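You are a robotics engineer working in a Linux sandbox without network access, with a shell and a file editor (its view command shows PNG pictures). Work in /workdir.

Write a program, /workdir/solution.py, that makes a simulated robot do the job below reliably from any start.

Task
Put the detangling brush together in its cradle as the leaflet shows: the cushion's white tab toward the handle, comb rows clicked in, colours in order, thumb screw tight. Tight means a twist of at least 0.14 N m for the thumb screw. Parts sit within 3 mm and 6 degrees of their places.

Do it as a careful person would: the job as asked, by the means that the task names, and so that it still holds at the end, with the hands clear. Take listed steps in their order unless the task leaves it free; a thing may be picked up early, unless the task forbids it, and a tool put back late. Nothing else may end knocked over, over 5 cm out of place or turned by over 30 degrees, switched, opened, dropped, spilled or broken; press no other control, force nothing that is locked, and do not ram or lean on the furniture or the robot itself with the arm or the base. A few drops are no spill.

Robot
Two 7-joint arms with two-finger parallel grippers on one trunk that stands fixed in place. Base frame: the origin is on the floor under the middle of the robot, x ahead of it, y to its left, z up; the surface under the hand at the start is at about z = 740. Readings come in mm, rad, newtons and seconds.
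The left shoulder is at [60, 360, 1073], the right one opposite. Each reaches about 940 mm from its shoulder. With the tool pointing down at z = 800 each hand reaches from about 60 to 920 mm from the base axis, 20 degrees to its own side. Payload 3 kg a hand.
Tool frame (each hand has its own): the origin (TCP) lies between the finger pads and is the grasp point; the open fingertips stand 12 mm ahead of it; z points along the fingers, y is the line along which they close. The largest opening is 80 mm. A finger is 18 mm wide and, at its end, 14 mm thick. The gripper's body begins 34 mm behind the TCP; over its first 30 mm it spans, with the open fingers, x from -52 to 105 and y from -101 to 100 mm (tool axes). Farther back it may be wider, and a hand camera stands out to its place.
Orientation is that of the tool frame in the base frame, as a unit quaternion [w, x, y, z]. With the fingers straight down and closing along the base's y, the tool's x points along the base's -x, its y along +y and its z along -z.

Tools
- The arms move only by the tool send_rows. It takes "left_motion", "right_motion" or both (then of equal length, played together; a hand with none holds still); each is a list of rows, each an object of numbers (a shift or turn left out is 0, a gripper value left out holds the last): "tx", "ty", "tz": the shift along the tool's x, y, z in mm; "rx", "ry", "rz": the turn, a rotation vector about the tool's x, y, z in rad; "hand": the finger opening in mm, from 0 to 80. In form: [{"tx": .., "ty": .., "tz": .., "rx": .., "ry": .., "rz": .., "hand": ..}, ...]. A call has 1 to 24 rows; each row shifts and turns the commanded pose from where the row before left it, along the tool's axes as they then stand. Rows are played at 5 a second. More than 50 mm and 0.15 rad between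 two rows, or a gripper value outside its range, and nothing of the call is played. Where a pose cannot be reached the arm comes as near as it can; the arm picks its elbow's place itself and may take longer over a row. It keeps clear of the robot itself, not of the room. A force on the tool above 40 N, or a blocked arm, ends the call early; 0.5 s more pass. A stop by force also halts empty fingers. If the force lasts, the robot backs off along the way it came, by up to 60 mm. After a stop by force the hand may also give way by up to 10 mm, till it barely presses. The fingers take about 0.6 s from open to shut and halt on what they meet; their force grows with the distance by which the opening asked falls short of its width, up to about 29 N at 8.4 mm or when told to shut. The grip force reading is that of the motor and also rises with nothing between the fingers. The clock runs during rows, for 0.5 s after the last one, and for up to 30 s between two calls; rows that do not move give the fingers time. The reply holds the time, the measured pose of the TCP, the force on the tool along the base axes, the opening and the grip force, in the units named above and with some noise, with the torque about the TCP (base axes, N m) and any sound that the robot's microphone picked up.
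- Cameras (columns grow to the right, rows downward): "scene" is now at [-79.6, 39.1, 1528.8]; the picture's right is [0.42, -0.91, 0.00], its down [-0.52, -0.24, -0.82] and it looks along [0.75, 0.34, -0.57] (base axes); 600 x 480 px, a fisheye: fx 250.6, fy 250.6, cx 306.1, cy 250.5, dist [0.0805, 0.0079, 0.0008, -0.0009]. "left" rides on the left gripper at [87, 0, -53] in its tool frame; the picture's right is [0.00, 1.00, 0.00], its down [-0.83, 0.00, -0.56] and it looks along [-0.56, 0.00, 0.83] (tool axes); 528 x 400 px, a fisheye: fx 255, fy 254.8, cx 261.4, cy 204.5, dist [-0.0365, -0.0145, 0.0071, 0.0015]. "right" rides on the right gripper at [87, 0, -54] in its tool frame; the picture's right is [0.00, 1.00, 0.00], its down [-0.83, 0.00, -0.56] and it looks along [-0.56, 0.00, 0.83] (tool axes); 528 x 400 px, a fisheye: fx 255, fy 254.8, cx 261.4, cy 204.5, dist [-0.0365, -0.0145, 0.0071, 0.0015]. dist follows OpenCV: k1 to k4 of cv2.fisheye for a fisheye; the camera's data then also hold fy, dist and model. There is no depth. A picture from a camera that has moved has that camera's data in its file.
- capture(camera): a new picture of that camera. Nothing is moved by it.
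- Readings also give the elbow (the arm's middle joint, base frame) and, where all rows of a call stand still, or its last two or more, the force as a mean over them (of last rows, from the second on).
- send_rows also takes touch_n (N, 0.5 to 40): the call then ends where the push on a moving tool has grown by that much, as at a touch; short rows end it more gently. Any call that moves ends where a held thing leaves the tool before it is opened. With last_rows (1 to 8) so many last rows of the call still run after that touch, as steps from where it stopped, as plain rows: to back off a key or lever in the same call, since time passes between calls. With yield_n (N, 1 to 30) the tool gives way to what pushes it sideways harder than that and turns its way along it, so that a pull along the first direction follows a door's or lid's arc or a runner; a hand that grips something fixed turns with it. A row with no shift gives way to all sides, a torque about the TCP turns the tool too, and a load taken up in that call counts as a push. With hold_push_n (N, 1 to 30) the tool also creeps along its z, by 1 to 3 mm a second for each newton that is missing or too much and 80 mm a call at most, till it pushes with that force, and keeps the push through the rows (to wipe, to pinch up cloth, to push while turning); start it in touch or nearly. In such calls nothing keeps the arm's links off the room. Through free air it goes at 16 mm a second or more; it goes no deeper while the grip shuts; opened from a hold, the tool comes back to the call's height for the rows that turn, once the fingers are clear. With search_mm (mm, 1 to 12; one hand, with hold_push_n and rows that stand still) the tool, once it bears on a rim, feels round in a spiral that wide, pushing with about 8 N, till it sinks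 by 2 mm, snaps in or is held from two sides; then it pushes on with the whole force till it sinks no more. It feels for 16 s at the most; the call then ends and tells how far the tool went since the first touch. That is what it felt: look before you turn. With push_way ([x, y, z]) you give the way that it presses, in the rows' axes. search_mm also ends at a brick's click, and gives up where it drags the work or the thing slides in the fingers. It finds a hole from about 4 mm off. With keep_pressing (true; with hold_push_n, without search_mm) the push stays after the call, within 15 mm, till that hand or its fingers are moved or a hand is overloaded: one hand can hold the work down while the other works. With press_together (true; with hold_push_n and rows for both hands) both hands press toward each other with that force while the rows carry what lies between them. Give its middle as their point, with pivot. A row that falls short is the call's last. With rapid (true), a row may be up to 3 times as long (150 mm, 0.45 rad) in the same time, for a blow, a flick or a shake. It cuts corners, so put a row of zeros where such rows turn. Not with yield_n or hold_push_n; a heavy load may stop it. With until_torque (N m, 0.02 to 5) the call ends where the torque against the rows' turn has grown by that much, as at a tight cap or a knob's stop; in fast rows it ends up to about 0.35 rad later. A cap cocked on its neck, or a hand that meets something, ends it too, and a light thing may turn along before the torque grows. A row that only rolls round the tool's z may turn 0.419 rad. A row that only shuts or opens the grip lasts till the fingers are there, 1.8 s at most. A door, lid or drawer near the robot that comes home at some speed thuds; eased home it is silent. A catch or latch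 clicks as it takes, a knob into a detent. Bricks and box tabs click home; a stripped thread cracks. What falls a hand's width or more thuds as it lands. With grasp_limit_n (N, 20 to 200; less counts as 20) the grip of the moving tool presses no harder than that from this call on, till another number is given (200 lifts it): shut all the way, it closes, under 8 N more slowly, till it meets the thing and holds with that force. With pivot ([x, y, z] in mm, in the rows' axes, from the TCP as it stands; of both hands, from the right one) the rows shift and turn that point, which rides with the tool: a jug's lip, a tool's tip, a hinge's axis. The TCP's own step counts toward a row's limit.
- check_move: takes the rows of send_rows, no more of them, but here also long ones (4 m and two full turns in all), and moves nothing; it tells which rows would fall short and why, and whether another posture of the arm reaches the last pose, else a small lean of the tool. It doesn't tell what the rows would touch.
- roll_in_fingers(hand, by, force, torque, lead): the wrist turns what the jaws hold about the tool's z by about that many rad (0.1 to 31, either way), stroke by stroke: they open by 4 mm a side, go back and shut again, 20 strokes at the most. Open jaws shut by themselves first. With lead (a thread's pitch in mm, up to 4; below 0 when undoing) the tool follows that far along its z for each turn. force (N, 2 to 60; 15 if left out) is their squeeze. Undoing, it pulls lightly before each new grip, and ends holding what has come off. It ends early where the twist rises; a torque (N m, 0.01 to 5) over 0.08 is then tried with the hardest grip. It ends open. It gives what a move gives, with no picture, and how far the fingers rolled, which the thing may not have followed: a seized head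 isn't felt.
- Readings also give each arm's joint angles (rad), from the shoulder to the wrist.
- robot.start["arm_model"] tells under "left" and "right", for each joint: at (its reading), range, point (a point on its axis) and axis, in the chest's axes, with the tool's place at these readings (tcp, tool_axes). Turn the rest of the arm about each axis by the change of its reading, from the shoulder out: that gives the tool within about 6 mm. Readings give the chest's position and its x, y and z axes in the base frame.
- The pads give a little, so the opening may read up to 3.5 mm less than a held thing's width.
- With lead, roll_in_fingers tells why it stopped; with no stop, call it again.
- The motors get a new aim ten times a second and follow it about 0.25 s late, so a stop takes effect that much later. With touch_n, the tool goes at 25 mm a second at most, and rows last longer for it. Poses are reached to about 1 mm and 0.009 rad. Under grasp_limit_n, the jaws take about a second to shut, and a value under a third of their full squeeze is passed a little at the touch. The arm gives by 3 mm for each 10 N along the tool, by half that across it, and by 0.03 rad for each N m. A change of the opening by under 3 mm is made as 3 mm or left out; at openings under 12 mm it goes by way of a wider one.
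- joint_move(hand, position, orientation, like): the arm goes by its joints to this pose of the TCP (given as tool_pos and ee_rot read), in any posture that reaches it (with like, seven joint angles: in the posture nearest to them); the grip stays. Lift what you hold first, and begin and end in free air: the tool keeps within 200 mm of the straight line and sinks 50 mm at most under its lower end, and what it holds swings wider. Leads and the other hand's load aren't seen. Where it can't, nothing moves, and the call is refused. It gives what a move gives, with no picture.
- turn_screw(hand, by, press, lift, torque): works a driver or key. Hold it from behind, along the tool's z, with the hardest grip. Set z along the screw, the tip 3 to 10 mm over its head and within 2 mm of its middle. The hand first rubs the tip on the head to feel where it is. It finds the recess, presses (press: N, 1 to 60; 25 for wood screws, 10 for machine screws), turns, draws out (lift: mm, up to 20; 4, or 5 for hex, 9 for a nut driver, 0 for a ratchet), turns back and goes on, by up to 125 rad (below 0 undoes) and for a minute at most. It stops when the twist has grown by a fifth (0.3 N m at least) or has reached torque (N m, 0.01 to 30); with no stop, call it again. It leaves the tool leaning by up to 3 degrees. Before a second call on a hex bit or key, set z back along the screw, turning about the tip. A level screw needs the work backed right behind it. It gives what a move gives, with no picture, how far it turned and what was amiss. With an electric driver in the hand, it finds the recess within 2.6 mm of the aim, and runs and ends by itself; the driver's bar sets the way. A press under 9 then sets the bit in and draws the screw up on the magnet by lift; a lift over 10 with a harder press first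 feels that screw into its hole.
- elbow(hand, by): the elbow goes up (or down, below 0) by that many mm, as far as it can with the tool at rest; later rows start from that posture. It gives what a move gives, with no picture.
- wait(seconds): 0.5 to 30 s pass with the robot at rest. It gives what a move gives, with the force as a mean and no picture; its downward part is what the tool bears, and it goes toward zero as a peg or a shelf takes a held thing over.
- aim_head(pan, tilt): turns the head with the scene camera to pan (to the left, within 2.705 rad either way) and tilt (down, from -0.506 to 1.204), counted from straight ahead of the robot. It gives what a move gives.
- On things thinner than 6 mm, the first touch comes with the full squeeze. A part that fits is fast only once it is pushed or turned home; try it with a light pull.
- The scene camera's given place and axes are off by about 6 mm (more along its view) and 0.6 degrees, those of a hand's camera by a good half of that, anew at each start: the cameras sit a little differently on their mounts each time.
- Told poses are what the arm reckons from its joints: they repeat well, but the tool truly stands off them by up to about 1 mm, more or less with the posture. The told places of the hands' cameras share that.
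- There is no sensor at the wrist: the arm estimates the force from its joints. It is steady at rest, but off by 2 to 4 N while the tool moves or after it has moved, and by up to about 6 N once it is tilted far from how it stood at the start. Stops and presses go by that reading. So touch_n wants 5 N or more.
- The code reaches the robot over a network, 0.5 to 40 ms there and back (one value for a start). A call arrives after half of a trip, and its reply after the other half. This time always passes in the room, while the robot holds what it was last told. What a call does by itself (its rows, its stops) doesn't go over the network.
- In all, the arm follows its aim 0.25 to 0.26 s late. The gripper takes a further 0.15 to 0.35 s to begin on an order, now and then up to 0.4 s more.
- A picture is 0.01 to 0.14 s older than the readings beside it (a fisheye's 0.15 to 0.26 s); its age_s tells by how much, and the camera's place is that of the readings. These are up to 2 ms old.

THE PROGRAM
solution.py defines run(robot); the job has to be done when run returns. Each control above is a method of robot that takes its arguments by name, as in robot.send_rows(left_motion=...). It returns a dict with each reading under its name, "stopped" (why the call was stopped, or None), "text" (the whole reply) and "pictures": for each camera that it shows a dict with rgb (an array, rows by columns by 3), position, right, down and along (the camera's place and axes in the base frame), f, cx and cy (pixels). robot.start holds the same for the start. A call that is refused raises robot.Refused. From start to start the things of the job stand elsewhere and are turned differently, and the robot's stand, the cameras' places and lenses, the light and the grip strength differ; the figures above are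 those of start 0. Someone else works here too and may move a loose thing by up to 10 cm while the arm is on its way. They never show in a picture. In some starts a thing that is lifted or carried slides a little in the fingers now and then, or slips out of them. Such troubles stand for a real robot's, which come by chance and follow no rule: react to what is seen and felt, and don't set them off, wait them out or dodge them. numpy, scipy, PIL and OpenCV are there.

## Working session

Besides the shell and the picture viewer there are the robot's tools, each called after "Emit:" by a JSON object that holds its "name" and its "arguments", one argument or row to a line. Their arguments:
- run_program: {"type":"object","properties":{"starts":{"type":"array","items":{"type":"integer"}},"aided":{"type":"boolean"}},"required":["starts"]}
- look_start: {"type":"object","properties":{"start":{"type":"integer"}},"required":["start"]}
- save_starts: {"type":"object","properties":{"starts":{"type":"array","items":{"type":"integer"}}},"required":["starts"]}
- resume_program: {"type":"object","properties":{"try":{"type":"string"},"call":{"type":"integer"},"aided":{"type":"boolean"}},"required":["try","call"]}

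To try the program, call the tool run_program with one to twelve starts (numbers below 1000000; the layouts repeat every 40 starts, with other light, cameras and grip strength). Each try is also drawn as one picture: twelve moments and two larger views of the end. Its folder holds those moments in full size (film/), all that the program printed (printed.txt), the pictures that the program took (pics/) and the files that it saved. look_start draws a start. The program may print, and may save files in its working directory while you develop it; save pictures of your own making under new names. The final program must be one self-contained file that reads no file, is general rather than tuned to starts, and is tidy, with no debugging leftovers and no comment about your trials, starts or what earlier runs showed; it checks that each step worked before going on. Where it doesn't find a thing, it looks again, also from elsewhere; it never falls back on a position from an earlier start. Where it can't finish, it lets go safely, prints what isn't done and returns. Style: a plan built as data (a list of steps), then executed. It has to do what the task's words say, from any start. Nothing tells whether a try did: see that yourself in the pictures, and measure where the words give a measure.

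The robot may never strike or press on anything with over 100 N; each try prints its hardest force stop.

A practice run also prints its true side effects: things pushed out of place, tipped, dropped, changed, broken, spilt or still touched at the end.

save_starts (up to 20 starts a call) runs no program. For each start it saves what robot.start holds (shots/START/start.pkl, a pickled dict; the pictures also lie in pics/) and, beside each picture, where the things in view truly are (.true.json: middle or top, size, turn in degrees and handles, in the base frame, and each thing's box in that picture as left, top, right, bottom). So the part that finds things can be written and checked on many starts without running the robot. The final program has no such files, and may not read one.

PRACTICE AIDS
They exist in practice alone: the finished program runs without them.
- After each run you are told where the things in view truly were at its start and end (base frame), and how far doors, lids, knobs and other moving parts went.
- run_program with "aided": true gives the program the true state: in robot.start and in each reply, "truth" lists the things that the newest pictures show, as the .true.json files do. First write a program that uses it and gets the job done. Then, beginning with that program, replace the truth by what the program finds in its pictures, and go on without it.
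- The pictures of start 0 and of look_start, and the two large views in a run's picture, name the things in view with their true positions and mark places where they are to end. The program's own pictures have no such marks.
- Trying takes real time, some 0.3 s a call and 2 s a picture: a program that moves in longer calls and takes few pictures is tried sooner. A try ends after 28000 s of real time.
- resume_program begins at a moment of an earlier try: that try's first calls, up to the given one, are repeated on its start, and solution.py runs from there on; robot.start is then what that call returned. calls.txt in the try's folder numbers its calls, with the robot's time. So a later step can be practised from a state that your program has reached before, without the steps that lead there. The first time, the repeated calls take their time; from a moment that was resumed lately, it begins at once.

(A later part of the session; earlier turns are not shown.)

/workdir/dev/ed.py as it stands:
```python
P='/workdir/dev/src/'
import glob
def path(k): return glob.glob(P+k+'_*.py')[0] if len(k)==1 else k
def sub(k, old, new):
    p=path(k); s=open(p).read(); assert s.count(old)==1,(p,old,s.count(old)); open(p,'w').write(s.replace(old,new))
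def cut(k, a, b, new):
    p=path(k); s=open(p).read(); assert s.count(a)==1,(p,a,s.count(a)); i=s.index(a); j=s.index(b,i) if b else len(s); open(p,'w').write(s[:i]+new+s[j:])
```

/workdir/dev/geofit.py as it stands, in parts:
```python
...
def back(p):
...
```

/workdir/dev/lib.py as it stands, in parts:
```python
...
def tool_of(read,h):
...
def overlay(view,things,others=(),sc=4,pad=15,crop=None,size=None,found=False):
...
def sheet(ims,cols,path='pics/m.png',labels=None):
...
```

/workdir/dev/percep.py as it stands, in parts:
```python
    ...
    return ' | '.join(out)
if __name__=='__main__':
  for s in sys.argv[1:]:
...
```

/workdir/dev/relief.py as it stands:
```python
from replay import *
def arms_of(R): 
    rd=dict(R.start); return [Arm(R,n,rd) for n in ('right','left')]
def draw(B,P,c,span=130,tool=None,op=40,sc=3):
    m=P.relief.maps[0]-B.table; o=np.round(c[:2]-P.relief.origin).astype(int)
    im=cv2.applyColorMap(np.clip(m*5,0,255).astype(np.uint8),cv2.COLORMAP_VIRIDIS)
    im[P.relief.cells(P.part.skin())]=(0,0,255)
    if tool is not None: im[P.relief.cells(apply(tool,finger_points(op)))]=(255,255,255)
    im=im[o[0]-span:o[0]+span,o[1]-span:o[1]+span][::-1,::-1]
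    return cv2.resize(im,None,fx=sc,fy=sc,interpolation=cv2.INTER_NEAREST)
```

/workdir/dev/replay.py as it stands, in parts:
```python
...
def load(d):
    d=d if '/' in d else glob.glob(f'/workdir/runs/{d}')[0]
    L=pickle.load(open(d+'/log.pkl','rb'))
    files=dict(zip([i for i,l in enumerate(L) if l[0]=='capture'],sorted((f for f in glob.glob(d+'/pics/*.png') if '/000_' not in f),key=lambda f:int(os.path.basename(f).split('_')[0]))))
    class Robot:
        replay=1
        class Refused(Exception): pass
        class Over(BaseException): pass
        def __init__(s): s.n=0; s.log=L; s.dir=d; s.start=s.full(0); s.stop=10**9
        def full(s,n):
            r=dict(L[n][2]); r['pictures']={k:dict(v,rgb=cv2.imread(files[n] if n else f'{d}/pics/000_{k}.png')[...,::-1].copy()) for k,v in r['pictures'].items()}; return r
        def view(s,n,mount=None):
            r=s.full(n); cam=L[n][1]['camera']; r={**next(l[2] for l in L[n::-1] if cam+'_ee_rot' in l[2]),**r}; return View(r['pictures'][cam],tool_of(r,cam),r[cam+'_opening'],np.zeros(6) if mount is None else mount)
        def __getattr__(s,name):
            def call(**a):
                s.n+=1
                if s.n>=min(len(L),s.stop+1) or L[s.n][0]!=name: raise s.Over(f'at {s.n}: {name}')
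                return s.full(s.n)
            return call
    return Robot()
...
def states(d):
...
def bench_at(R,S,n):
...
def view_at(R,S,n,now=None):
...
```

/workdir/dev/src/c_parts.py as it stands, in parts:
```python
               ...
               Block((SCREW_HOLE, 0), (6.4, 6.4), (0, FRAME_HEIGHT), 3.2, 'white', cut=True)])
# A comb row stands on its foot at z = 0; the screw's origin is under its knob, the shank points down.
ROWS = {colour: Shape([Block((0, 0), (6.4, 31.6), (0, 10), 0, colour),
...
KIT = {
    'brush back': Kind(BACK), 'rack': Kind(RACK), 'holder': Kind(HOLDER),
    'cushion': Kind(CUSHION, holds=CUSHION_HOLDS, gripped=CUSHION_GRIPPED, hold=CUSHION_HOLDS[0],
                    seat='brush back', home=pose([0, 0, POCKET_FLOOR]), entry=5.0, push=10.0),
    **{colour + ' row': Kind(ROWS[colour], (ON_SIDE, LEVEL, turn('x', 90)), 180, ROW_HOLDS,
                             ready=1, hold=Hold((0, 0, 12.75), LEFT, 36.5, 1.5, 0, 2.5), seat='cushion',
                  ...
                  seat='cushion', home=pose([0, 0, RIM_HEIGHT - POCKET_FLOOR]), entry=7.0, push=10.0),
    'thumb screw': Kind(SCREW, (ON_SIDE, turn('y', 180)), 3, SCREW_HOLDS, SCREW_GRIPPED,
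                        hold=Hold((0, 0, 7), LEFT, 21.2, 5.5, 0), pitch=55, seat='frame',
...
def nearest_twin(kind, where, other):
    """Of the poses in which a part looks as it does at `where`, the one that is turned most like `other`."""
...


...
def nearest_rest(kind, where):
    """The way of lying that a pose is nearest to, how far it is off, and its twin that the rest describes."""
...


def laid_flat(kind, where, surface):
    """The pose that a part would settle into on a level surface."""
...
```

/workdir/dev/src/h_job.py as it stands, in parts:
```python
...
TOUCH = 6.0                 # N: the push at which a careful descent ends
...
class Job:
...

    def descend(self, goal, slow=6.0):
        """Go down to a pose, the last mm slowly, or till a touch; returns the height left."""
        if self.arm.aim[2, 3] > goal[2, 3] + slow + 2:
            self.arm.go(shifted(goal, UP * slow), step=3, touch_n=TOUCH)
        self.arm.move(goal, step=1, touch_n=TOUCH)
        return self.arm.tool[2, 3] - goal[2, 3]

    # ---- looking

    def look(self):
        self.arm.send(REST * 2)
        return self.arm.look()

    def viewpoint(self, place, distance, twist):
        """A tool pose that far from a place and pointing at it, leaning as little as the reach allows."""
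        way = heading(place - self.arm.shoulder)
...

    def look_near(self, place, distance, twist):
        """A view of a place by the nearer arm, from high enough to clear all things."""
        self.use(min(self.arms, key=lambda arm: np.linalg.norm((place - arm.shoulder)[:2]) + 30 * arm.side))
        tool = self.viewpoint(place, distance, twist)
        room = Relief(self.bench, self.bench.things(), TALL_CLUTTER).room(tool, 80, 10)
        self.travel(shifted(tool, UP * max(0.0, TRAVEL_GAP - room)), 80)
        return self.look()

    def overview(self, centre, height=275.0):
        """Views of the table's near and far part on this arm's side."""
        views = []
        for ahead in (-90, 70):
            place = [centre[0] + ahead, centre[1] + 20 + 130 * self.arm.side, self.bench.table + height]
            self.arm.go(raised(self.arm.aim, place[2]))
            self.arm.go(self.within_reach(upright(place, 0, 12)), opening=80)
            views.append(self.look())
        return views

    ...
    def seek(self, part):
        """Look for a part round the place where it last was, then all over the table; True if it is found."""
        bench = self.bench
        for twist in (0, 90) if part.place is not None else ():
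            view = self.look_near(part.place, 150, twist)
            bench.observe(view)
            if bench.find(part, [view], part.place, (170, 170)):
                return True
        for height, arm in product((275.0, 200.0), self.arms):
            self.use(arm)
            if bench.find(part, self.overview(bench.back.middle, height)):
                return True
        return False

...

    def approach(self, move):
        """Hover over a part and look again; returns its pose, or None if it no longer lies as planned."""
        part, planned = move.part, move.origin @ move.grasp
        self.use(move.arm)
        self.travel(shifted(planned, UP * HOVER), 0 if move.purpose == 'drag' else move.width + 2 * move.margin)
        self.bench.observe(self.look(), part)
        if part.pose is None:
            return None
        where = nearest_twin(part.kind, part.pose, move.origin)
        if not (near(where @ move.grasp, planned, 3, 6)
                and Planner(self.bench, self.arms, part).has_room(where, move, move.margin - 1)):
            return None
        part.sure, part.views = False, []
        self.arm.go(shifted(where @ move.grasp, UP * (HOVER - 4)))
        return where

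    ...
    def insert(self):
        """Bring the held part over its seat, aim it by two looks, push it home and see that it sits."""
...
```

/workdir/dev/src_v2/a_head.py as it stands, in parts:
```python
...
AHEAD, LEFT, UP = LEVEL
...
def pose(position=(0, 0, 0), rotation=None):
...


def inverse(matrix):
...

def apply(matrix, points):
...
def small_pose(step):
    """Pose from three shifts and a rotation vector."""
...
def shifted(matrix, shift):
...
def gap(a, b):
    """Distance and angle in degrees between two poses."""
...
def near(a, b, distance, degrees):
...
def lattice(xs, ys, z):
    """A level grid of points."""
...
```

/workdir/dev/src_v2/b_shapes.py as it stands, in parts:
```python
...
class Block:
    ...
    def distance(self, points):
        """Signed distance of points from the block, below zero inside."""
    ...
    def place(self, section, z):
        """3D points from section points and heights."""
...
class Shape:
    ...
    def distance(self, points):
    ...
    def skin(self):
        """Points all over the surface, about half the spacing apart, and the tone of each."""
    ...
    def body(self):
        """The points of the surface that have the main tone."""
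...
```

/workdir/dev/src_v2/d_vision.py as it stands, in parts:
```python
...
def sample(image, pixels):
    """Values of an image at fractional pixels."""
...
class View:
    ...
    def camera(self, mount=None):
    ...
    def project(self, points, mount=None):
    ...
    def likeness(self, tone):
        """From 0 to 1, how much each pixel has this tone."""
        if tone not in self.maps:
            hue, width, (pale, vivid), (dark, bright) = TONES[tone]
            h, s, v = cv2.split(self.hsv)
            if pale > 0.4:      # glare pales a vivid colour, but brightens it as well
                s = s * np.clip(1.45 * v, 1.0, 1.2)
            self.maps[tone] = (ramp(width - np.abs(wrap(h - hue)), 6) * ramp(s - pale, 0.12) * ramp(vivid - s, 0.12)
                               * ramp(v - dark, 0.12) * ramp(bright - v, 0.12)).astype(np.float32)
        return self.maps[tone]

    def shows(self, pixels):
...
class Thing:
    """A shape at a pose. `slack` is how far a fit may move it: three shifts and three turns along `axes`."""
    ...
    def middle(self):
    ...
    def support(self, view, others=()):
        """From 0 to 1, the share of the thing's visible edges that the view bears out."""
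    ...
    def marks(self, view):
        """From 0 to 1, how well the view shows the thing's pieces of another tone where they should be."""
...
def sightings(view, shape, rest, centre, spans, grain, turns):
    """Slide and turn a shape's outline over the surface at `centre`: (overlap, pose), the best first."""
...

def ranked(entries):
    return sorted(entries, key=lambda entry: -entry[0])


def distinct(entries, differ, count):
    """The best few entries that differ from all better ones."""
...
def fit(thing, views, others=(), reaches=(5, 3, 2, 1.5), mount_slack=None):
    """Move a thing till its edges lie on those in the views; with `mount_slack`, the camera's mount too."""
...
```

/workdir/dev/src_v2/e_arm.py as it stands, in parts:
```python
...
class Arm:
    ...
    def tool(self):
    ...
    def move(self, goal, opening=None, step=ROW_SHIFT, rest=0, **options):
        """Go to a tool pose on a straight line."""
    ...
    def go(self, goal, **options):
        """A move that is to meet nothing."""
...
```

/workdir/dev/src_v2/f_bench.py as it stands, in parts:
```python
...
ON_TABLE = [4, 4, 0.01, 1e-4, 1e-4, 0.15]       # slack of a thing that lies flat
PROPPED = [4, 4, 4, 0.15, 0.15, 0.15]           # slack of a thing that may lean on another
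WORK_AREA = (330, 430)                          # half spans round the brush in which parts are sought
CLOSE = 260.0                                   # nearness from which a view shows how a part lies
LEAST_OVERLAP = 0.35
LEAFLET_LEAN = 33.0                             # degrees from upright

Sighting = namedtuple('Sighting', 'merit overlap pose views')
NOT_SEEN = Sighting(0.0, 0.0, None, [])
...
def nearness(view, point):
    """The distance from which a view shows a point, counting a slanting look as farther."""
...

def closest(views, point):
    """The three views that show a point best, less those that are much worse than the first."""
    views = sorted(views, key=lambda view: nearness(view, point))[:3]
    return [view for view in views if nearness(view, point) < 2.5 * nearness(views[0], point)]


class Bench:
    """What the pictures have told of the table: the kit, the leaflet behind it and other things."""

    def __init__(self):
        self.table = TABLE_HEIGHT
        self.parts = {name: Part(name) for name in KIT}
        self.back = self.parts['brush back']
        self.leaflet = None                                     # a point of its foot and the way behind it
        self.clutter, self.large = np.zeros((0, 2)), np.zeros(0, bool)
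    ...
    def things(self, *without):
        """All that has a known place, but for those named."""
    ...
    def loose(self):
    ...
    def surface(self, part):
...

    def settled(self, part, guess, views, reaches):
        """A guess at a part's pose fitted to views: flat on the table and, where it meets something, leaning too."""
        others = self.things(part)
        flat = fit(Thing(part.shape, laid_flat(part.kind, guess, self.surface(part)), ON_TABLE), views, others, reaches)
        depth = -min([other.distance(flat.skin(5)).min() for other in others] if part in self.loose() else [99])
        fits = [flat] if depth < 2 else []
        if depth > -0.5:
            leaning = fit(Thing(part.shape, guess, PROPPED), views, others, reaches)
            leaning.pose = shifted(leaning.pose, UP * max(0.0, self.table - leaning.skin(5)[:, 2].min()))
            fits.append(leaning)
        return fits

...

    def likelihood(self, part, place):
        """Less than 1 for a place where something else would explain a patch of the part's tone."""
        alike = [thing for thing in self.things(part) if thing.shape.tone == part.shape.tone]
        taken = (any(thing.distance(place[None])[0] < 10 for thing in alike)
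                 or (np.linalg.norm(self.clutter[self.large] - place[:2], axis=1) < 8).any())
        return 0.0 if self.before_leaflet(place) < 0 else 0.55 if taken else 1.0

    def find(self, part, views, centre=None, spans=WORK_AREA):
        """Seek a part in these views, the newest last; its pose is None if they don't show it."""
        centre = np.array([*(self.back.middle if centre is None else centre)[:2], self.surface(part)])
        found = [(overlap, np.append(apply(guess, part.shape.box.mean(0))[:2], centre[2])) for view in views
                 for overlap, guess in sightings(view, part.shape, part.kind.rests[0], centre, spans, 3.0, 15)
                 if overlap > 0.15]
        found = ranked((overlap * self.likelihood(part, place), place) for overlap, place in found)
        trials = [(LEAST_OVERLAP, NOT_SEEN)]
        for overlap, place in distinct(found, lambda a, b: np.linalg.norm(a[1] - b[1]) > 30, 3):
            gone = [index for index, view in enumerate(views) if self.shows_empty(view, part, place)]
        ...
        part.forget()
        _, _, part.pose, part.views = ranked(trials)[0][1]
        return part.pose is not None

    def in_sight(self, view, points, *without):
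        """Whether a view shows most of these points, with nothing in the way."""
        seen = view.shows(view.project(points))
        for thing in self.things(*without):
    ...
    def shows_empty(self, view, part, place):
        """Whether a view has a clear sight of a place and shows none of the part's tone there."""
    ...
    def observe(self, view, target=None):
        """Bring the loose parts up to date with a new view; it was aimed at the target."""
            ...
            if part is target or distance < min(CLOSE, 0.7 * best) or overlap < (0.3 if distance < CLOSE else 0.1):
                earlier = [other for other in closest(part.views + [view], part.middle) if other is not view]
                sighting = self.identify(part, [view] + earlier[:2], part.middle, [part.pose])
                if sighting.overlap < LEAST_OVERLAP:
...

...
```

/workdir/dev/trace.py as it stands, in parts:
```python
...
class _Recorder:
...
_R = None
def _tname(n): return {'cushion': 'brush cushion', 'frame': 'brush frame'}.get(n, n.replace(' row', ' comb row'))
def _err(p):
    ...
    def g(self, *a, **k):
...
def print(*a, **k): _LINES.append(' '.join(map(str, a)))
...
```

```bash
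cd /workdir; ./py - <<'E'
from relief import *
R,S=states('021_start33')
ns=[n for n in S if S[n]['caller']=='overview' and n<64]; n1=min(n for n in S if n>63)
B=bench_at(R,S,n1); views=[view_at(R,S,n) for n in ns]; p=B.parts['orange row']
print(ns, B.large.sum(), len(B.large))
centre=np.array([*B.back.middle[:2],B.table])
for v in views:
    f=sightings(v,p.shape,p.kind.rests[0],centre,WORK_AREA,3.0,15)
    print(v.n,[(round(o,2),g[:2,3].round()) for o,g in distinct(f,lambda a,b:np.linalg.norm(a[1][:3,3]-b[1][:3,3])>30,3)], B.shows_empty(v,p,np.array([657,-385,740.])), nearness(v,np.array([657,-385,740.])))
ims=[np.clip(v.rgb[...,::-1],0,255).astype(np.uint8) for v in views[2:]]+[cv2.cvtColor((v.likeness('orange')*255).astype(np.uint8),8) for v in views[2:]]
sheet(ims,2)
E
```

```text
[8, 12, 37, 41] 2757 3021
8 [(0.73, array([ 673., -376.])), (0.41, array([ 810., -539.])), (0.41, array([ 779., -548.]))] False 637.6923015176
12 [(0.73, array([ 678., -385.])), (0.72, array([ 647., -389.])), (0.45, array([ 781., -544.]))] False 598.5135202893322
37 [(0.61, array([ 676., -376.])), (0.6, array([ 648., -393.])), (0.33, array([ 784., -601.]))] False 432.1312365309813
41 [(0.33, array([ 781., -547.])), (0.3, array([ 784., -601.])), (0.29, array([ 672., -385.]))] False 363.34812446472347
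```

View /workdir/pics/m.png

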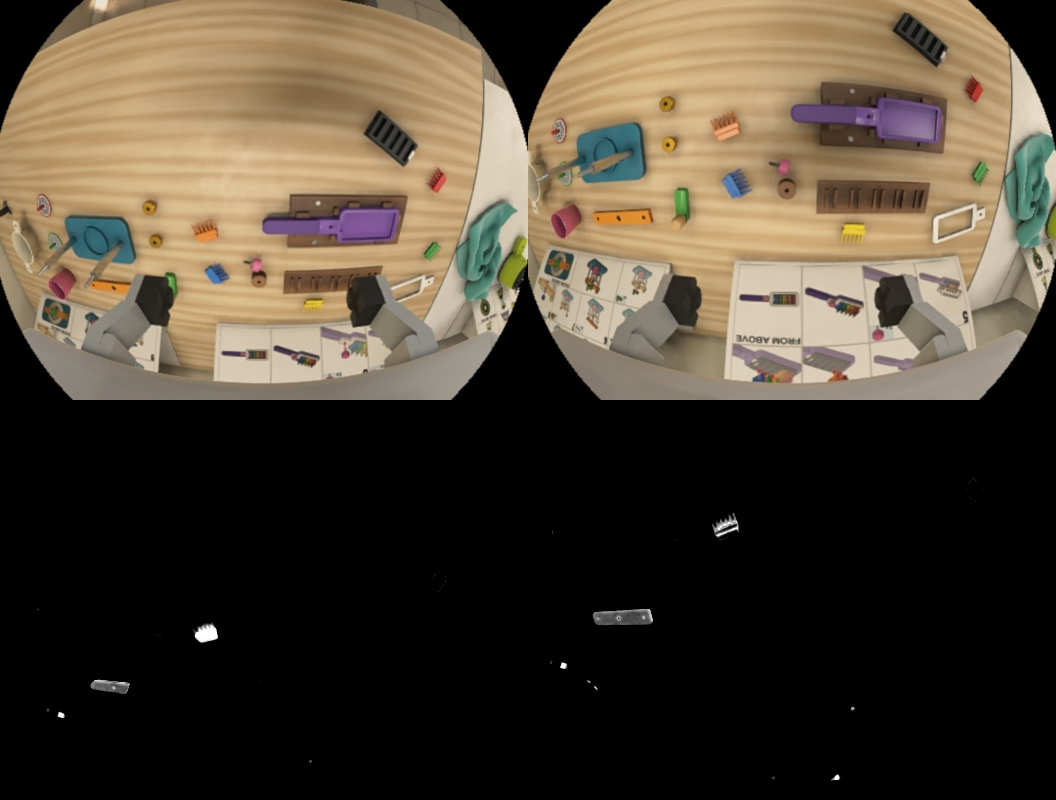

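```bash
cd /workdir; ./py - <<'E'
from relief import *
R,S=states('021_start33')
v=view_at(R,S,41); c=v.project([[657,-385,748]])[0].round().astype(int)
h=v.hsv[c[1]-8:c[1]+9:2,c[0]-10:c[0]+11:2]
for k,f in ((0,1),(1,100),(2,100)): print((h[...,k]*f).round().astype(int))
print(R.full(41)['pictures']['right']['rgb'][c[1]+4,c[0]], v.hsv[60:100,100:200].reshape(-1,3).mean(0))
E
```

```text
[[29 29 27 27 27 25 25 25 25 25 25]
 [27 27 26 25 25 24 24 25 25 25 25]
 [26 25 26 24 24 25 25 25 24 24 24]
 [26 25 25 24 24 24 24 24 24 24 24]
 [25 25 24 24 24 24 24 24 24 24 24]
 [25 25 25 24 24 24 24 24 24 24 24]
 [25 24 24 24 24 24 24 24 24 25 24]
 [25 24 25 25 24 24 24 24 25 25 25]
 [26 24 24 25 25 25 25 25 25 25 26]]
[[45 44 55 55 52 61 56 64 62 60 64]
 [56 52 58 62 56 65 62 65 65 64 66]
 [57 61 60 64 63 65 67 70 66 66 63]
 [58 63 64 66 69 70 68 65 58 53 50]
 [59 65 68 70 65 62 54 50 48 49 51]
 [65 67 65 60 53 50 49 49 52 57 59]
 [61 56 53 50 49 51 54 57 57 54 49]
 [52 51 51 53 57 58 54 50 48 47 47]
 [52 55 58 57 53 49 47 46 46 47 50]]
[[67 69 67 63 59 58 55 59 60 54 61]
 [61 63 59 62 54 58 57 54 66 53 64]
 [66 65 56 65 54 60 62 51 70 64 73]
 [64 66 54 59 54 54 66 63 81 88 91]
 [63 66 61 57 67 70 86 90 93 93 92]
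 [63 66 75 76 87 91 92 92 90 84 83]
 [75 83 90 92 92 91 85 83 84 87 93]
 [89 93 91 90 85 82 86 90 93 93 92]
 [86 89 85 86 89 92 93 92 92 88 79]]
[219 161 119] [35.801125    0.39223483  0.8118549 ]
```

```bash
cd /workdir; ./py - <<'E'
from ed import *
sub('d',"s = s * np.clip(1.45 * v, 1.0, 1.2)","s = s * np.clip(2.2 * v - 0.5, 1.0, max(1.2, pale / 0.43))")
sub('d','''def ranked(entries):''','''def tumbled(views, shape, place):
    """Poses in any turn, over a place, at which a shape fills the patches of its tone in all views: (score, pose)."""
    grain, span = 2.0, np.ptp(shape.box, axis=0).max() / 2 + 50
    corner = place - (span, span, 0)
    cells = np.moveaxis(np.indices((np.array([2 * span, 2 * span, 100]) / grain).astype(int)), 0, -1) * grain + corner
    like = [sample(view.likeness(shape.tone) * view.clear, view.project(cells)) for view in views]
    labels, count = ndimage.label(np.min(like, axis=0) > 0.5)
    if not count:
        return []
    volume = np.pad(ndimage.gaussian_filter(np.mean(like, axis=0), 0.7), 1)
    random = np.random.default_rng(0)
    middle = shape.body.mean(0)
    points = random.permutation(shape.body)[:160] - middle

    def scores(steps):
        placed = points @ Rotation.from_rotvec(steps[:, 3:]).inv().as_matrix() + steps[:, None, :3]
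        return ndimage.map_coordinates(volume, ((placed - corner) / grain + 1).T, order=0).mean(0)

    centre = cells[labels == 1 + np.bincount(labels.ravel())[1:].argmax()].mean(0)
    steps = np.column_stack([np.tile(centre, (2000, 1)), Rotation.random(2000, random).as_rotvec()])
    steps = steps[np.argsort(-scores(steps))[:120]]
    for size in np.geomspace(1, 0.12, 120):
        tried = steps + size * random.normal(0, [3, 3, 3, 0.15, 0.15, 0.15], steps.shape)
        steps = np.where((scores(tried) > scores(steps))[:, None], tried, steps)
    return ranked((score, small_pose(step) @ pose(-middle)) for score, step in zip(scores(steps), steps))


def ranked(entries):''')
cut('f','def closest(views, point):','class Bench:','''def closest(views, point):
    """The three views that show a point best, each from a place of its own, less any much worse than the first."""
    entries = distinct([(-nearness(view, point), view) for view in views], lambda a, b: gap(a[1].told, b[1].told)[0] > 40, 3)
    return [view for merit, view in entries if merit > 2.5 * entries[0][0]]


''')
cut('f','    def settled(self','    def likelihood(self','''    def sunk(self, part, thing):
        """How deep a loose part would be in the table or in other things if it lay as this thing does."""
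        points = thing.skin(5)
        return -min(other.distance(points).min() for other in self.things(part)), self.table - points[:, 2].min()

    def settled(self, part, guess, views, reaches):
        """A guess at a part's pose fitted to views: flat on the table and, unless it lies free there, leaning too."""
        others, level = self.things(part), laid_flat(part.kind, guess, self.surface(part))
        fits = [fit(Thing(part.shape, level, ON_TABLE), views, others, reaches)]
        if part in self.loose() and (self.sunk(part, fits[0])[0] > -0.5
                                     or not near(level, nearest_rest(part.kind, guess).pose, 2, 4)):
            fits.append(fit(Thing(part.shape, guess, PROPPED), views, others, reaches))
        return fits

    def judged(self, part, thing, views):
        """How well a pose of a part is borne out by the first view, and by the others."""
        others, rest = self.things(part), nearest_rest(part.kind, thing.pose)
        overlaps = [thing.overlap(view) or 0.0 for view in views]
        proofs = [overlap + 0.5 * thing.marks(view)
                  + (thing.support(view, others) if nearness(view, thing.middle) < CLOSE else 0.6 * overlap)
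                  for overlap, view in zip(overlaps, views)]
        merit = proofs[0] + 0.5 * np.mean(proofs[1:] or [0.5 * proofs[0]]) - 0.1 * (rest.number > 0)
        if part in self.loose():
            merit -= 0.08 * (thing.slack[2] > 1) + 0.1 * max(0.0, max(self.sunk(part, thing)) - 1.5)
        return Sighting(merit, overlaps[0], rest.pose, views)

    def identify(self, part, views, place, guesses=()):
        """The likeliest pose of a part near a place, by the first view and any others that agree with it."""
        def unlike(a, b):
            return gap(nearest_twin(part.kind, a[1], b[1]), b[1])[1] > 30

        def tried(poses, used, reaches=(6, 4, 2.5, 1.5)):
            return ranked(self.judged(part, thing, used) for guess in poses
                          for thing in self.settled(part, guess, used, reaches))

        close = nearness(views[0], place) < CLOSE
        span = np.ptp(part.shape.box, axis=0).max() / 2 + 30
        centre = np.array([*place[:2], self.surface(part)])
        found = ranked(entry for rest, count in zip(part.kind.rests, (10, 2, 2) if close else (2, 1))
                       for entry in distinct(sightings(views[0], part.shape, rest, centre, (span, span), span / 40, 6),
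                                             unlike, count))
        trials = tried([*guesses, *(guess for overlap, guess in found if overlap > max(0.2, 0.75 * found[0][0]))], views[:1])
        if len(views) > 1:
            trials = ranked(trials + tried([*guesses, *(trial.pose for trial in trials[:4])], views))
            if close and part in self.loose() and not (trials and trials[0].merit > CONVINCING):
                trials += tried([guess for _, guess in distinct(tumbled(views, part.shape, centre), unlike, 8)], views)
        return ranked(trials + [NOT_SEEN])[0]

''')
sub('f',"LEAST_OVERLAP = 0.35\n","LEAST_OVERLAP, CONVINCING = 0.35, 2.1            # a sighting's least overlap, and the merit that ends the search\n")
sub('f','''        _, _, part.pose, part.views = ranked(trials)[0][1]
        return part.pose is not None
''','''        _, _, part.pose, part.views = ranked(trials)[0][1]
        if part.pose is not None:       # its patch may have been taken for clutter
            apart = part.distance(np.insert(self.clutter, 2, self.table + 4, axis=1)) > 6
            self.clutter, self.large = self.clutter[apart], self.large[apart]
        return part.pose is not None
''')
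sub('f',"earlier = [other for other in closest(part.views + [view], part.middle) if other is not view]\n                sighting = self.identify(part, [view] + earlier[:2], part.middle, [part.pose])",
        "earlier = [other for other in closest([view] + part.views, part.middle) if gap(other.told, view.told)[0] > 40]\n                sighting = self.identify(part, [view] + earlier[:2], part.middle, [part.pose])")
cut('h','    def descend(self','    # ---- looking','''    def descend(self, goal, slow=6.0):
        """Go down to a pose, the last mm slowly; returns the height left if a touch ends the way."""
        if self.arm.aim[2, 3] > goal[2, 3] + slow + 2:
            self.arm.go(shifted(goal, UP * slow), step=3, touch_n=TOUCH)
        return self.arm.tool[2, 3] - goal[2, 3] if self.arm.move(goal, step=1, touch_n=TOUCH)['stopped'] else 0.0

''')
sub('h','''        for twist in (0, 90) if part.place is not None else ():
            view = self.look_near(part.place, 150, twist)
            bench.observe(view)
            if bench.find(part, [view], part.place, (170, 170)):
                return True''','''        views = []
        for twist in (0, 75, -60) if part.place is not None else ():
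            views.append(self.look_near(part.place, 130, twist))
            bench.observe(views[-1])
            if bench.find(part, views, part.place, (170, 170)):
                return True''')
E
cat > dev/obstest.py <<'E'
"""re-run observe() on logged inspect/approach views; usage: obstest.py RUNGLOB [odd|all] [part]"""
from replay import *
import time
def tname(n): return {'cushion': 'brush cushion', 'frame': 'brush frame'}.get(n, n.replace(' row', ' comb row'))
def cases(d):
    R,S=states(d)
    for n in sorted(S):
        s=S[n]
        if s['caller'] not in('approach','look_near') or s['held']: continue
        tr=R.log[n][2].get('truth') or []
        r=next(l[2] for l in R.log[n::-1] if 'right_ee_rot' in l[2]); tool=tool_of(r,R.log[n][1]['camera'])
        best=None
        for k,p in s['poses'].items():
            if p is None or k in s['fitted'] or not KIT[k].seat: continue
            m=apply(inverse(tool),apply(p,KIT[k].shape.box.mean(0)))
            dist=np.hypot(m[0],m[1])
            if dist<30 and (best is None or dist<best[0]): best=(dist,k)
        t=best and next((o for o in tr if o['name']==tname(best[1])),None)
        if t: yield R,S,n,best[1],t
def tilt_of(p): return np.degrees(np.arccos(np.clip(p.pose[2,2],-1,1)))
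if __name__=='__main__':
    mode=sys.argv[2] if len(sys.argv)>2 else 'odd'; bad=tot=0; merits=[]
    for d in sorted(glob.glob('/workdir/runs/'+sys.argv[1])):
        seen={}
        for R,S,n,k,t in cases(d):
            flatz={'cushion':746,'frame':744,'thumb screw':751}.get(k,744)
            odd=not(t['tilt'] in(0,90,180) and (abs(t['centre'][2]-flatz)<1.5 or t['centre'][2] in(757,754)))
            if len(sys.argv)>3 and sys.argv[3] not in k: continue
            key=(k,tuple(np.round(np.array(t['centre'])/10)))
            seen[key]=seen.get(key,0)+1
            if mode=='odd' and not odd or seen[key]>4 or mode=='some' and (n%7): continue
            B=bench_at(R,S,n); p=B.parts[k]; v=view_at(R,S,n); t0=time.time(); B.observe(v,p); tot+=1
            if p.pose is None: print(os.path.basename(d),n,k,'LOST',t['centre'],t['tilt']); bad+=1; continue
            e=p.middle-t['centre']; dt=tilt_of(p)-t['tilt']; p.slack=np.zeros(6); m=B.judged(p,p,p.views).merit
            wrong=np.abs(e).max()>2.6 or abs(dt)>7; bad+=wrong
            if len(p.views)>1 and not wrong: merits.append(m)
            if wrong or mode=='odd': print(os.path.basename(d),n,k,'err',e.round(1),'tilt %.0f/%d'%(tilt_of(p),t['tilt']),'z',t['centre'][2],'nv',len(p.views),'merit %.2f'%m,'%.1fs'%(time.time()-t0),'WRONG'*int(wrong))
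    print('bad',bad,'of',tot,'merit pct',np.percentile(merits,[2,10,25,50]).round(2) if merits else '')
E
(./py dev/obstest.py '020_start1[5689]' odd > /tmp/a.txt 2>&1 &) ; ./py dev/obstest.py '021_start2[458]' odd; sleep 20; cat /tmp/a.txt
```

```text
021_start24 460 thumb screw err [-1.1 -1.3  0.8] tilt 90/90 z 755.0 nv 2 merit 2.58 1.8s 
021_start24 463 thumb screw err [-1.2 -0.8  0.2] tilt 88/90 z 755.0 nv 3 merit 2.63 1.9s 
021_start24 466 thumb screw err [-0.8 -1.2  0.5] tilt 89/90 z 755.0 nv 3 merit 2.55 2.1s 
021_start24 469 thumb screw err [-1.1 -0.7 -0.3] tilt 87/90 z 755.0 nv 2 merit 2.65 1.8s 
021_start25 185 orange row err [ 1.9  0.  -1.1] tilt 74/75 z 747.0 nv 2 merit 2.37 6.5s 
021_start25 188 orange row err [ 1.1  0.1 -0. ] tilt 74/75 z 747.0 nv 3 merit 2.47 3.3s 
021_start28 235 yellow row err [-0.3 -1.6  0.3] tilt 90/90 z 748.0 nv 2 merit 2.73 6.5s 
021_start28 238 yellow row err [-0.3 -1.6  0.3] tilt 90/90 z 748.0 nv 3 merit 2.62 3.8s 
021_start28 241 yellow row err [-0.3 -1.6  0.2] tilt 90/90 z 748.0 nv 3 merit 2.75 4.1s 
bad 0 of 9 merit pct [2.38 2.45 2.55 2.62]
```

```bash
cd /workdir; sleep 100; cat /tmp/a.txt
```

```text
020_start15 416 blue row err [ 7.3 -1.1 -9.8] tilt 134/95 z 797.0 nv 2 merit 1.04 6.5s WRONG
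020_start15 421 blue row err [-1.6 -5.7 -2.8] tilt 65/95 z 797.0 nv 2 merit 1.16 6.7s WRONG
020_start15 425 blue row err [ 0.9 -6.1 -2.3] tilt 54/95 z 797.0 nv 2 merit 1.30 5.6s WRONG
020_start15 429 blue row err [ 2.2 -2.9 -2.1] tilt 116/95 z 797.0 nv 2 merit 1.39 5.5s WRONG
020_start16 99 cushion err [-0.1  1.5 -0.3] tilt 1/0 z 763.0 nv 1 merit 2.53 3.1s 
020_start16 296 green row err [-0.2  0.9  0.7] tilt 101/102 z 745.0 nv 3 merit 2.61 5.3s 
020_start16 299 green row err [ 0.1  1.1 -0.1] tilt 104/102 z 745.0 nv 3 merit 2.65 7.3s 
020_start16 303 green row err [ 0.1  1.2 -0.3] tilt 104/102 z 745.0 nv 3 merit 2.67 4.2s 
020_start16 468 thumb screw err [-0.2 -0.  -0.2] tilt 90/90 z 755.0 nv 3 merit 2.39 2.3s 
020_start16 471 thumb screw err [-0.4 -0.2  0.1] tilt 88/90 z 755.0 nv 3 merit 2.45 2.3s 
020_start16 475 thumb screw err [-0.4 -0.1 -0.1] tilt 88/90 z 755.0 nv 3 merit 2.24 2.3s 
020_start16 480 thumb screw err [-0.3 -0.1 -0.2] tilt 89/90 z 755.0 nv 3 merit 2.35 2.2s 
020_start18 452 frame err [-0.  -0.1  1. ] tilt 37/37 z 772.0 nv 2 merit 2.26 5.3s 
020_start18 457 frame err [ 0.2 -0.4  0.6] tilt 143/37 z 772.0 nv 2 merit 2.43 4.5s WRONG
020_start18 464 frame err [0.5 0.1 1.4] tilt 38/37 z 772.0 nv 2 merit 1.98 6.3s 
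020_start18 474 frame err [ 0.4 -0.   0.6] tilt 37/37 z 772.0 nv 2 merit 2.21 4.7s 
020_start19 249 yellow row err [ 0.1 -0.6  1. ] tilt 83/84 z 745.0 nv 2 merit 2.41 6.5s 
020_start19 252 yellow row err [ 0.  -0.4  1.2] tilt 84/84 z 745.0 nv 3 merit 2.60 3.5s 
020_start19 255 yellow row err [-0.1 -0.3  1.4] tilt 85/84 z 745.0 nv 3 merit 2.80 3.6s 
020_start19 467 thumb screw err [-0.2 -1.4  1.2] tilt 39/37 z 756.0 nv 3 merit 2.65 2.2s 
020_start19 470 thumb screw err [ 0.1 -1.   1.2] tilt 36/37 z 756.0 nv 3 merit 2.39 2.4s 
020_start19 474 thumb screw err [-0.4 -1.4  2. ] tilt 36/37 z 756.0 nv 3 merit 2.46 2.2s 
bad 5 of 22 merit pct [2.05 2.23 2.33 2.43]
```

```bash
cd /workdir; ./py - <<'E'
from obstest import *
R,S=states('020_start15'); ims=[]
for n in (416,421,425,429):
    B=bench_at(R,S,n); p=B.parts['blue row']; v=view_at(R,S,n); print(n,[w.n for w in p.views],S[n]['truth']['blue comb row'], v.tool[:3,3].round())
    B.observe(v,p)
    for w in p.views[:2]:
        c=w.project([S[n]['truth']['blue comb row']['centre']])[0].astype(int)
        crop=[max(c[0]-70,0),max(c[1]-70,0),min(c[0]+70,527),min(c[1]+70,399)]
        ims.append(overlay(w,[p],B.things(p),crop=crop,size=(350,350)))
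        l=(w.likeness('blue')*255).astype(np.uint8)[crop[1]:crop[3],crop[0]:crop[2]]; ims.append(cv2.cvtColor(cv2.resize(l,(350,350)),8))
sheet(ims,4)
E
```

```text
416 [412] {'name': 'blue comb row', 'centre': [591.0, -5.0, 797.0], 'size': [9.0, 37.0, 33.0], 'yaw': 116.0, 'tilt': 95, 'foot_top_z': [790.0, 804.0]} [634.  28. 816.]
421 [416] {'name': 'blue comb row', 'centre': [591.0, -5.0, 797.0], 'size': [9.0, 37.0, 33.0], 'yaw': 116.0, 'tilt': 95, 'foot_top_z': [790.0, 804.0]} [604.   0. 821.]
425 [421] {'name': 'blue comb row', 'centre': [591.0, -5.0, 797.0], 'size': [9.0, 37.0, 33.0], 'yaw': 116.0, 'tilt': 95, 'foot_top_z': [790.0, 804.0]} [572.  34. 821.]
429 [425] {'name': 'blue comb row', 'centre': [591.0, -5.0, 797.0], 'size': [9.0, 37.0, 33.0], 'yaw': 116.0, 'tilt': 95, 'foot_top_z': [790.0, 804.0]} [617.   5. 827.]
```

View /workdir/pics/m.png

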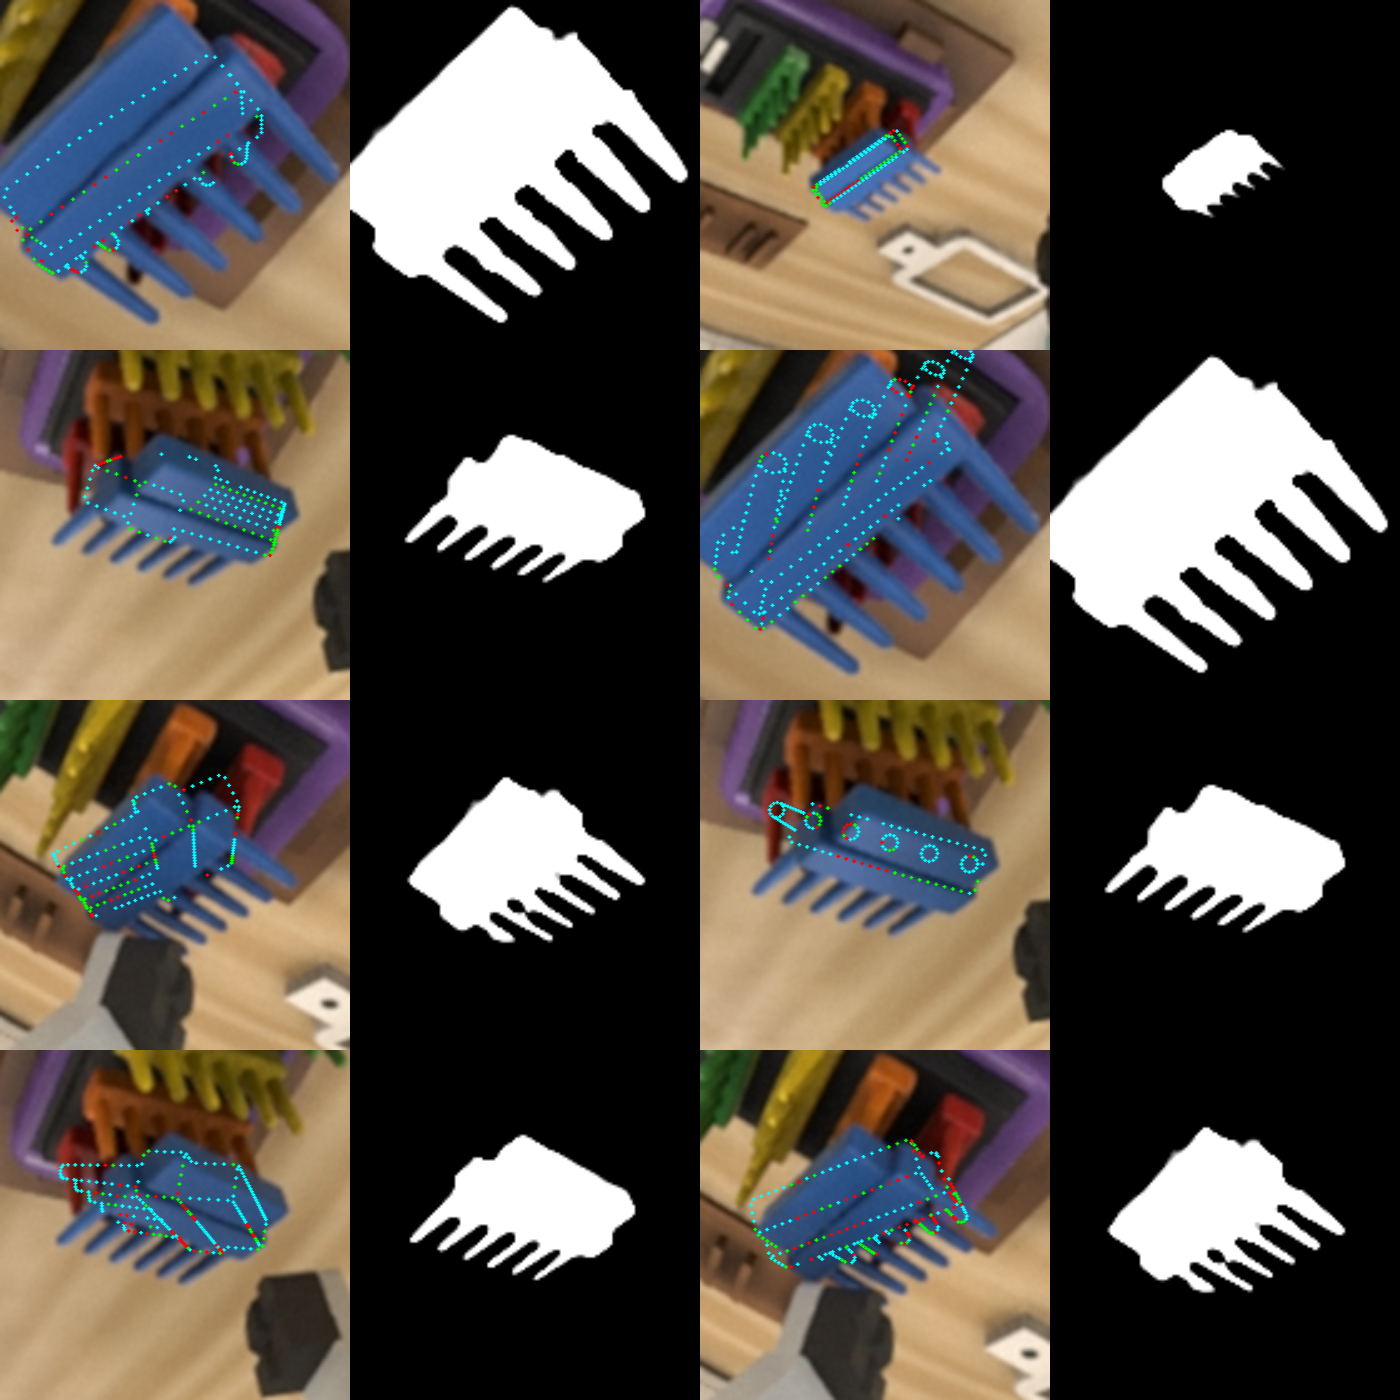

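```bash
cd /workdir; ./py - <<'E'
from ed import *
cut('d','def tumbled(','def ranked(','''def tumbled(views, shape, place):
    """Poses in any turn, over a place, at which a shape's outline covers its tone in all views: (overlap, pose)."""
    size = np.linalg.norm(np.ptp(shape.box, axis=0))
    across = np.arange(-size / 2 - 50, size / 2 + 50, 3)
    cells = place + np.stack([lattice(across, across, z) for z in range(0, 100, 3)])
    likes = [view.likeness(shape.tone) * view.clear for view in views]
    labels, count = ndimage.label(np.all([sample(like, view.project(cells)) > 0.5 for view, like in zip(views, likes)], 0))
    if not count:
        return []
    centre = cells[labels == 1 + np.bincount(labels.ravel())[1:].argmax()].mean(0)
    grain = np.sqrt(len(shape.body)) * shape.spacing / 52
    side = int(1.6 * size / grain)
    crops = []
    for view, like in zip(views, likes):
        cell = grain * view.lens['f'] / np.linalg.norm(view.camera()[:3, 3] - centre)
        corner = view.project(centre) - cell * side / 2
        pixels = corner + cell * (np.moveaxis(np.indices((side, side)), 0, -1) + 0.5)
        widened = cv2.dilate(like, np.ones((2 * int(cell / 3) + 1,) * 2, np.uint8))
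        crops.append((view, corner, cell, sample(widened, pixels), view.shows(pixels)))
    random, middle = np.random.default_rng(0), shape.body.mean(0)
    points = random.permutation(shape.body)[:600] - middle

    def overlaps(steps):
        placed, total = points @ Rotation.from_rotvec(-steps[:, 3:]).as_matrix() + steps[:, None, :3], 0.0
        for view, corner, cell, patch, seen in crops:
            masks = np.zeros((len(steps), side, side), bool)
            masks[(np.arange(len(steps)), *np.clip((view.project(placed) - corner) / cell, 0, side - 1).astype(int).T)] = True
            total += (masks * patch).sum((1, 2)) / np.maximum(masks * seen, patch).sum((1, 2)).clip(1) / len(views)
        return total

    steps = np.column_stack([np.tile(centre, (1500, 1)), Rotation.random(1500, random).as_rotvec()])
    steps = steps[np.argsort(-overlaps(steps))[:80]]
    best = overlaps(steps)
    for stride in np.geomspace(1, 0.15, 90):
        tried = steps + stride * random.normal(0, [2.5] * 3 + [6 / size] * 3, steps.shape)
        result = overlaps(tried)
        steps[result > best], best = tried[result > best], np.maximum(result, best)
    return [(overlap, small_pose(step) @ pose(-middle)) for overlap, step in zip(best, steps)]


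''')
sub('f',"                trials += tried([guess for _, guess in distinct(tumbled(views, part.shape, centre), unlike, 8)], views)",
"""                found = [entry for entry in tumbled(views, part.shape, centre) if nearest_rest(part.kind, entry[1]).degrees < 100]
                trials += tried([guess for _, guess in distinct(found, unlike, 8)], views)""")
E
./py dev/obstest.py '020_start1[58]' odd
```

```text
020_start15 416 blue row err [ 0.8 -1.8  0.4] tilt 96/95 z 797.0 nv 2 merit 2.35 7.3s 
020_start15 421 blue row err [ 0.8 -1.9  0.6] tilt 96/95 z 797.0 nv 2 merit 2.44 6.8s 
020_start15 425 blue row err [ 0.9 -1.5  0.4] tilt 96/95 z 797.0 nv 2 merit 2.40 6.1s 
020_start15 429 blue row err [ 1.1 -1.5  0.2] tilt 95/95 z 797.0 nv 2 merit 2.31 6.0s 
020_start18 452 frame err [ 0. -0.  1.] tilt 37/37 z 772.0 nv 2 merit 2.26 5.5s 
020_start18 457 frame err [ 0.2 -0.4  0.6] tilt 37/37 z 772.0 nv 2 merit 2.43 4.8s 
020_start18 464 frame err [ 7.2  5.5 -1.3] tilt 33/37 z 772.0 nv 2 merit 0.90 6.7s WRONG
020_start18 474 frame err [ 78.5 120.4  51. ] tilt 52/37 z 772.0 nv 2 merit 1.51 4.4s WRONG
bad 2 of 8 merit pct [2.26 2.28 2.32 2.37]
```

```bash
cd /workdir; ./py - <<'E'
from obstest import *
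R,S=states('020_start18'); ims=[]
for n in (464,474):
    B=bench_at(R,S,n); p=B.parts['frame']; v=view_at(R,S,n); print(n,[w.n for w in p.views],S[n]['truth']['brush frame'], v.tool[:3,3].round(), p.middle.round())
    B.observe(v,p)
    for w in p.views[:2]:
        ims.append(overlay(w,[p],B.things(p),crop=[0,0,527,399],size=(396,300)))
        l=(w.likeness('white')*w.clear*255).astype(np.uint8); ims.append(cv2.cvtColor(cv2.resize(l,(396,300)),8))
sheet(ims,4)
E
```

```text
464 [457] {'name': 'brush frame', 'centre': [607.0, 72.0, 772.0], 'size': [129.0, 56.0, 8.0], 'yaw': 49.0, 'tilt': 37, 'foot_top_z': [732.0, 813.0]} [581.  46. 820.] [581.  45. 750.]
474 [468] {'name': 'brush frame', 'centre': [607.0, 72.0, 772.0], 'size': [129.0, 56.0, 8.0], 'yaw': 49.0, 'tilt': 37, 'foot_top_z': [732.0, 813.0]} [623.  87. 820.] [623.  86. 747.]
```

View /workdir/pics/m.png

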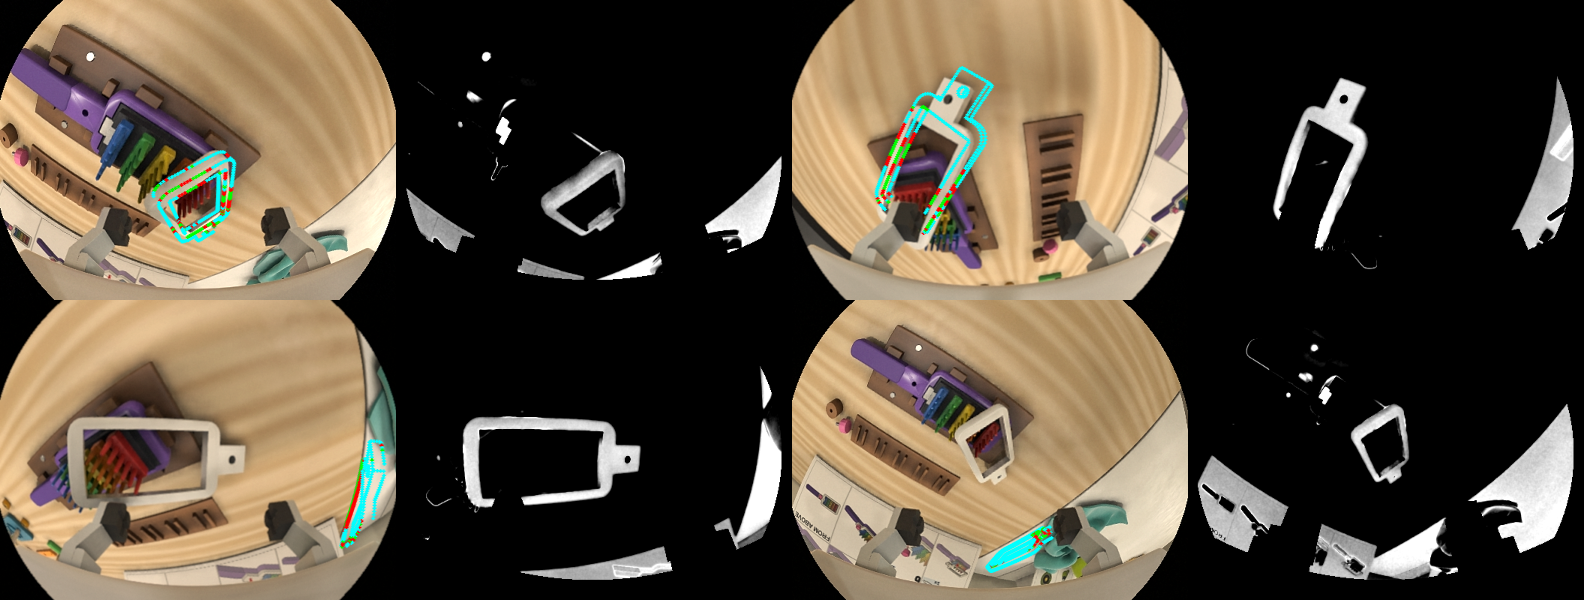

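```bash
cd /workdir; ./py - <<'E'
from ed import *
sub('d',"""    centre = cells[labels == 1 + np.bincount(labels.ravel())[1:].argmax()].mean(0)
""","""    weights = np.exp(-((cells - place)[..., :2] ** 2).sum(-1) / 60 ** 2)
    centre = cells[labels == 1 + np.bincount(labels.ravel(), weights.ravel())[1:].argmax()].mean(0)
""")
sub('d',"np.column_stack([np.tile(centre, (1500, 1)),","np.column_stack([random.normal(centre, size / 30, (1500, 3)),")
sub('d',"[2.5] * 3 + [6 / size] * 3","[size / 20] * 3 + [0.14] * 3")
sub('d',"np.geomspace(1, 0.15, 90)","np.geomspace(1, 0.12, 110)")
sub('f',"distinct(found, unlike, 8)], views)","distinct(found, unlike, 8)], views, (10, 6, 4, 2.5, 1.5))")
E
./py dev/obstest.py '020_start1[58]' odd
```

```text
020_start15 416 blue row err [ 5.1 -0.4 -6. ] tilt 105/95 z 797.0 nv 2 merit 1.78 7.3s WRONG
020_start15 421 blue row err [ 0.8 -1.9  0.6] tilt 96/95 z 797.0 nv 2 merit 2.43 6.8s 
020_start15 425 blue row err [ 0.9 -1.5  0.4] tilt 96/95 z 797.0 nv 2 merit 2.41 6.3s 
020_start15 429 blue row err [ 1.  -1.4  0.2] tilt 95/95 z 797.0 nv 2 merit 2.31 6.1s 
020_start18 452 frame err [-0.  -0.1  1. ] tilt 37/37 z 772.0 nv 2 merit 2.25 5.6s 
020_start18 457 frame err [ 0.2 -0.4  0.6] tilt 37/37 z 772.0 nv 2 merit 2.43 4.9s 
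020_start18 464 frame err [0.5 0.1 1.5] tilt 38/37 z 772.0 nv 2 merit 1.99 6.6s 
020_start18 474 frame err [ 0.4 -0.   0.6] tilt 37/37 z 772.0 nv 2 merit 2.21 5.4s 
bad 1 of 8 merit pct [2.02 2.12 2.23 2.31]
```

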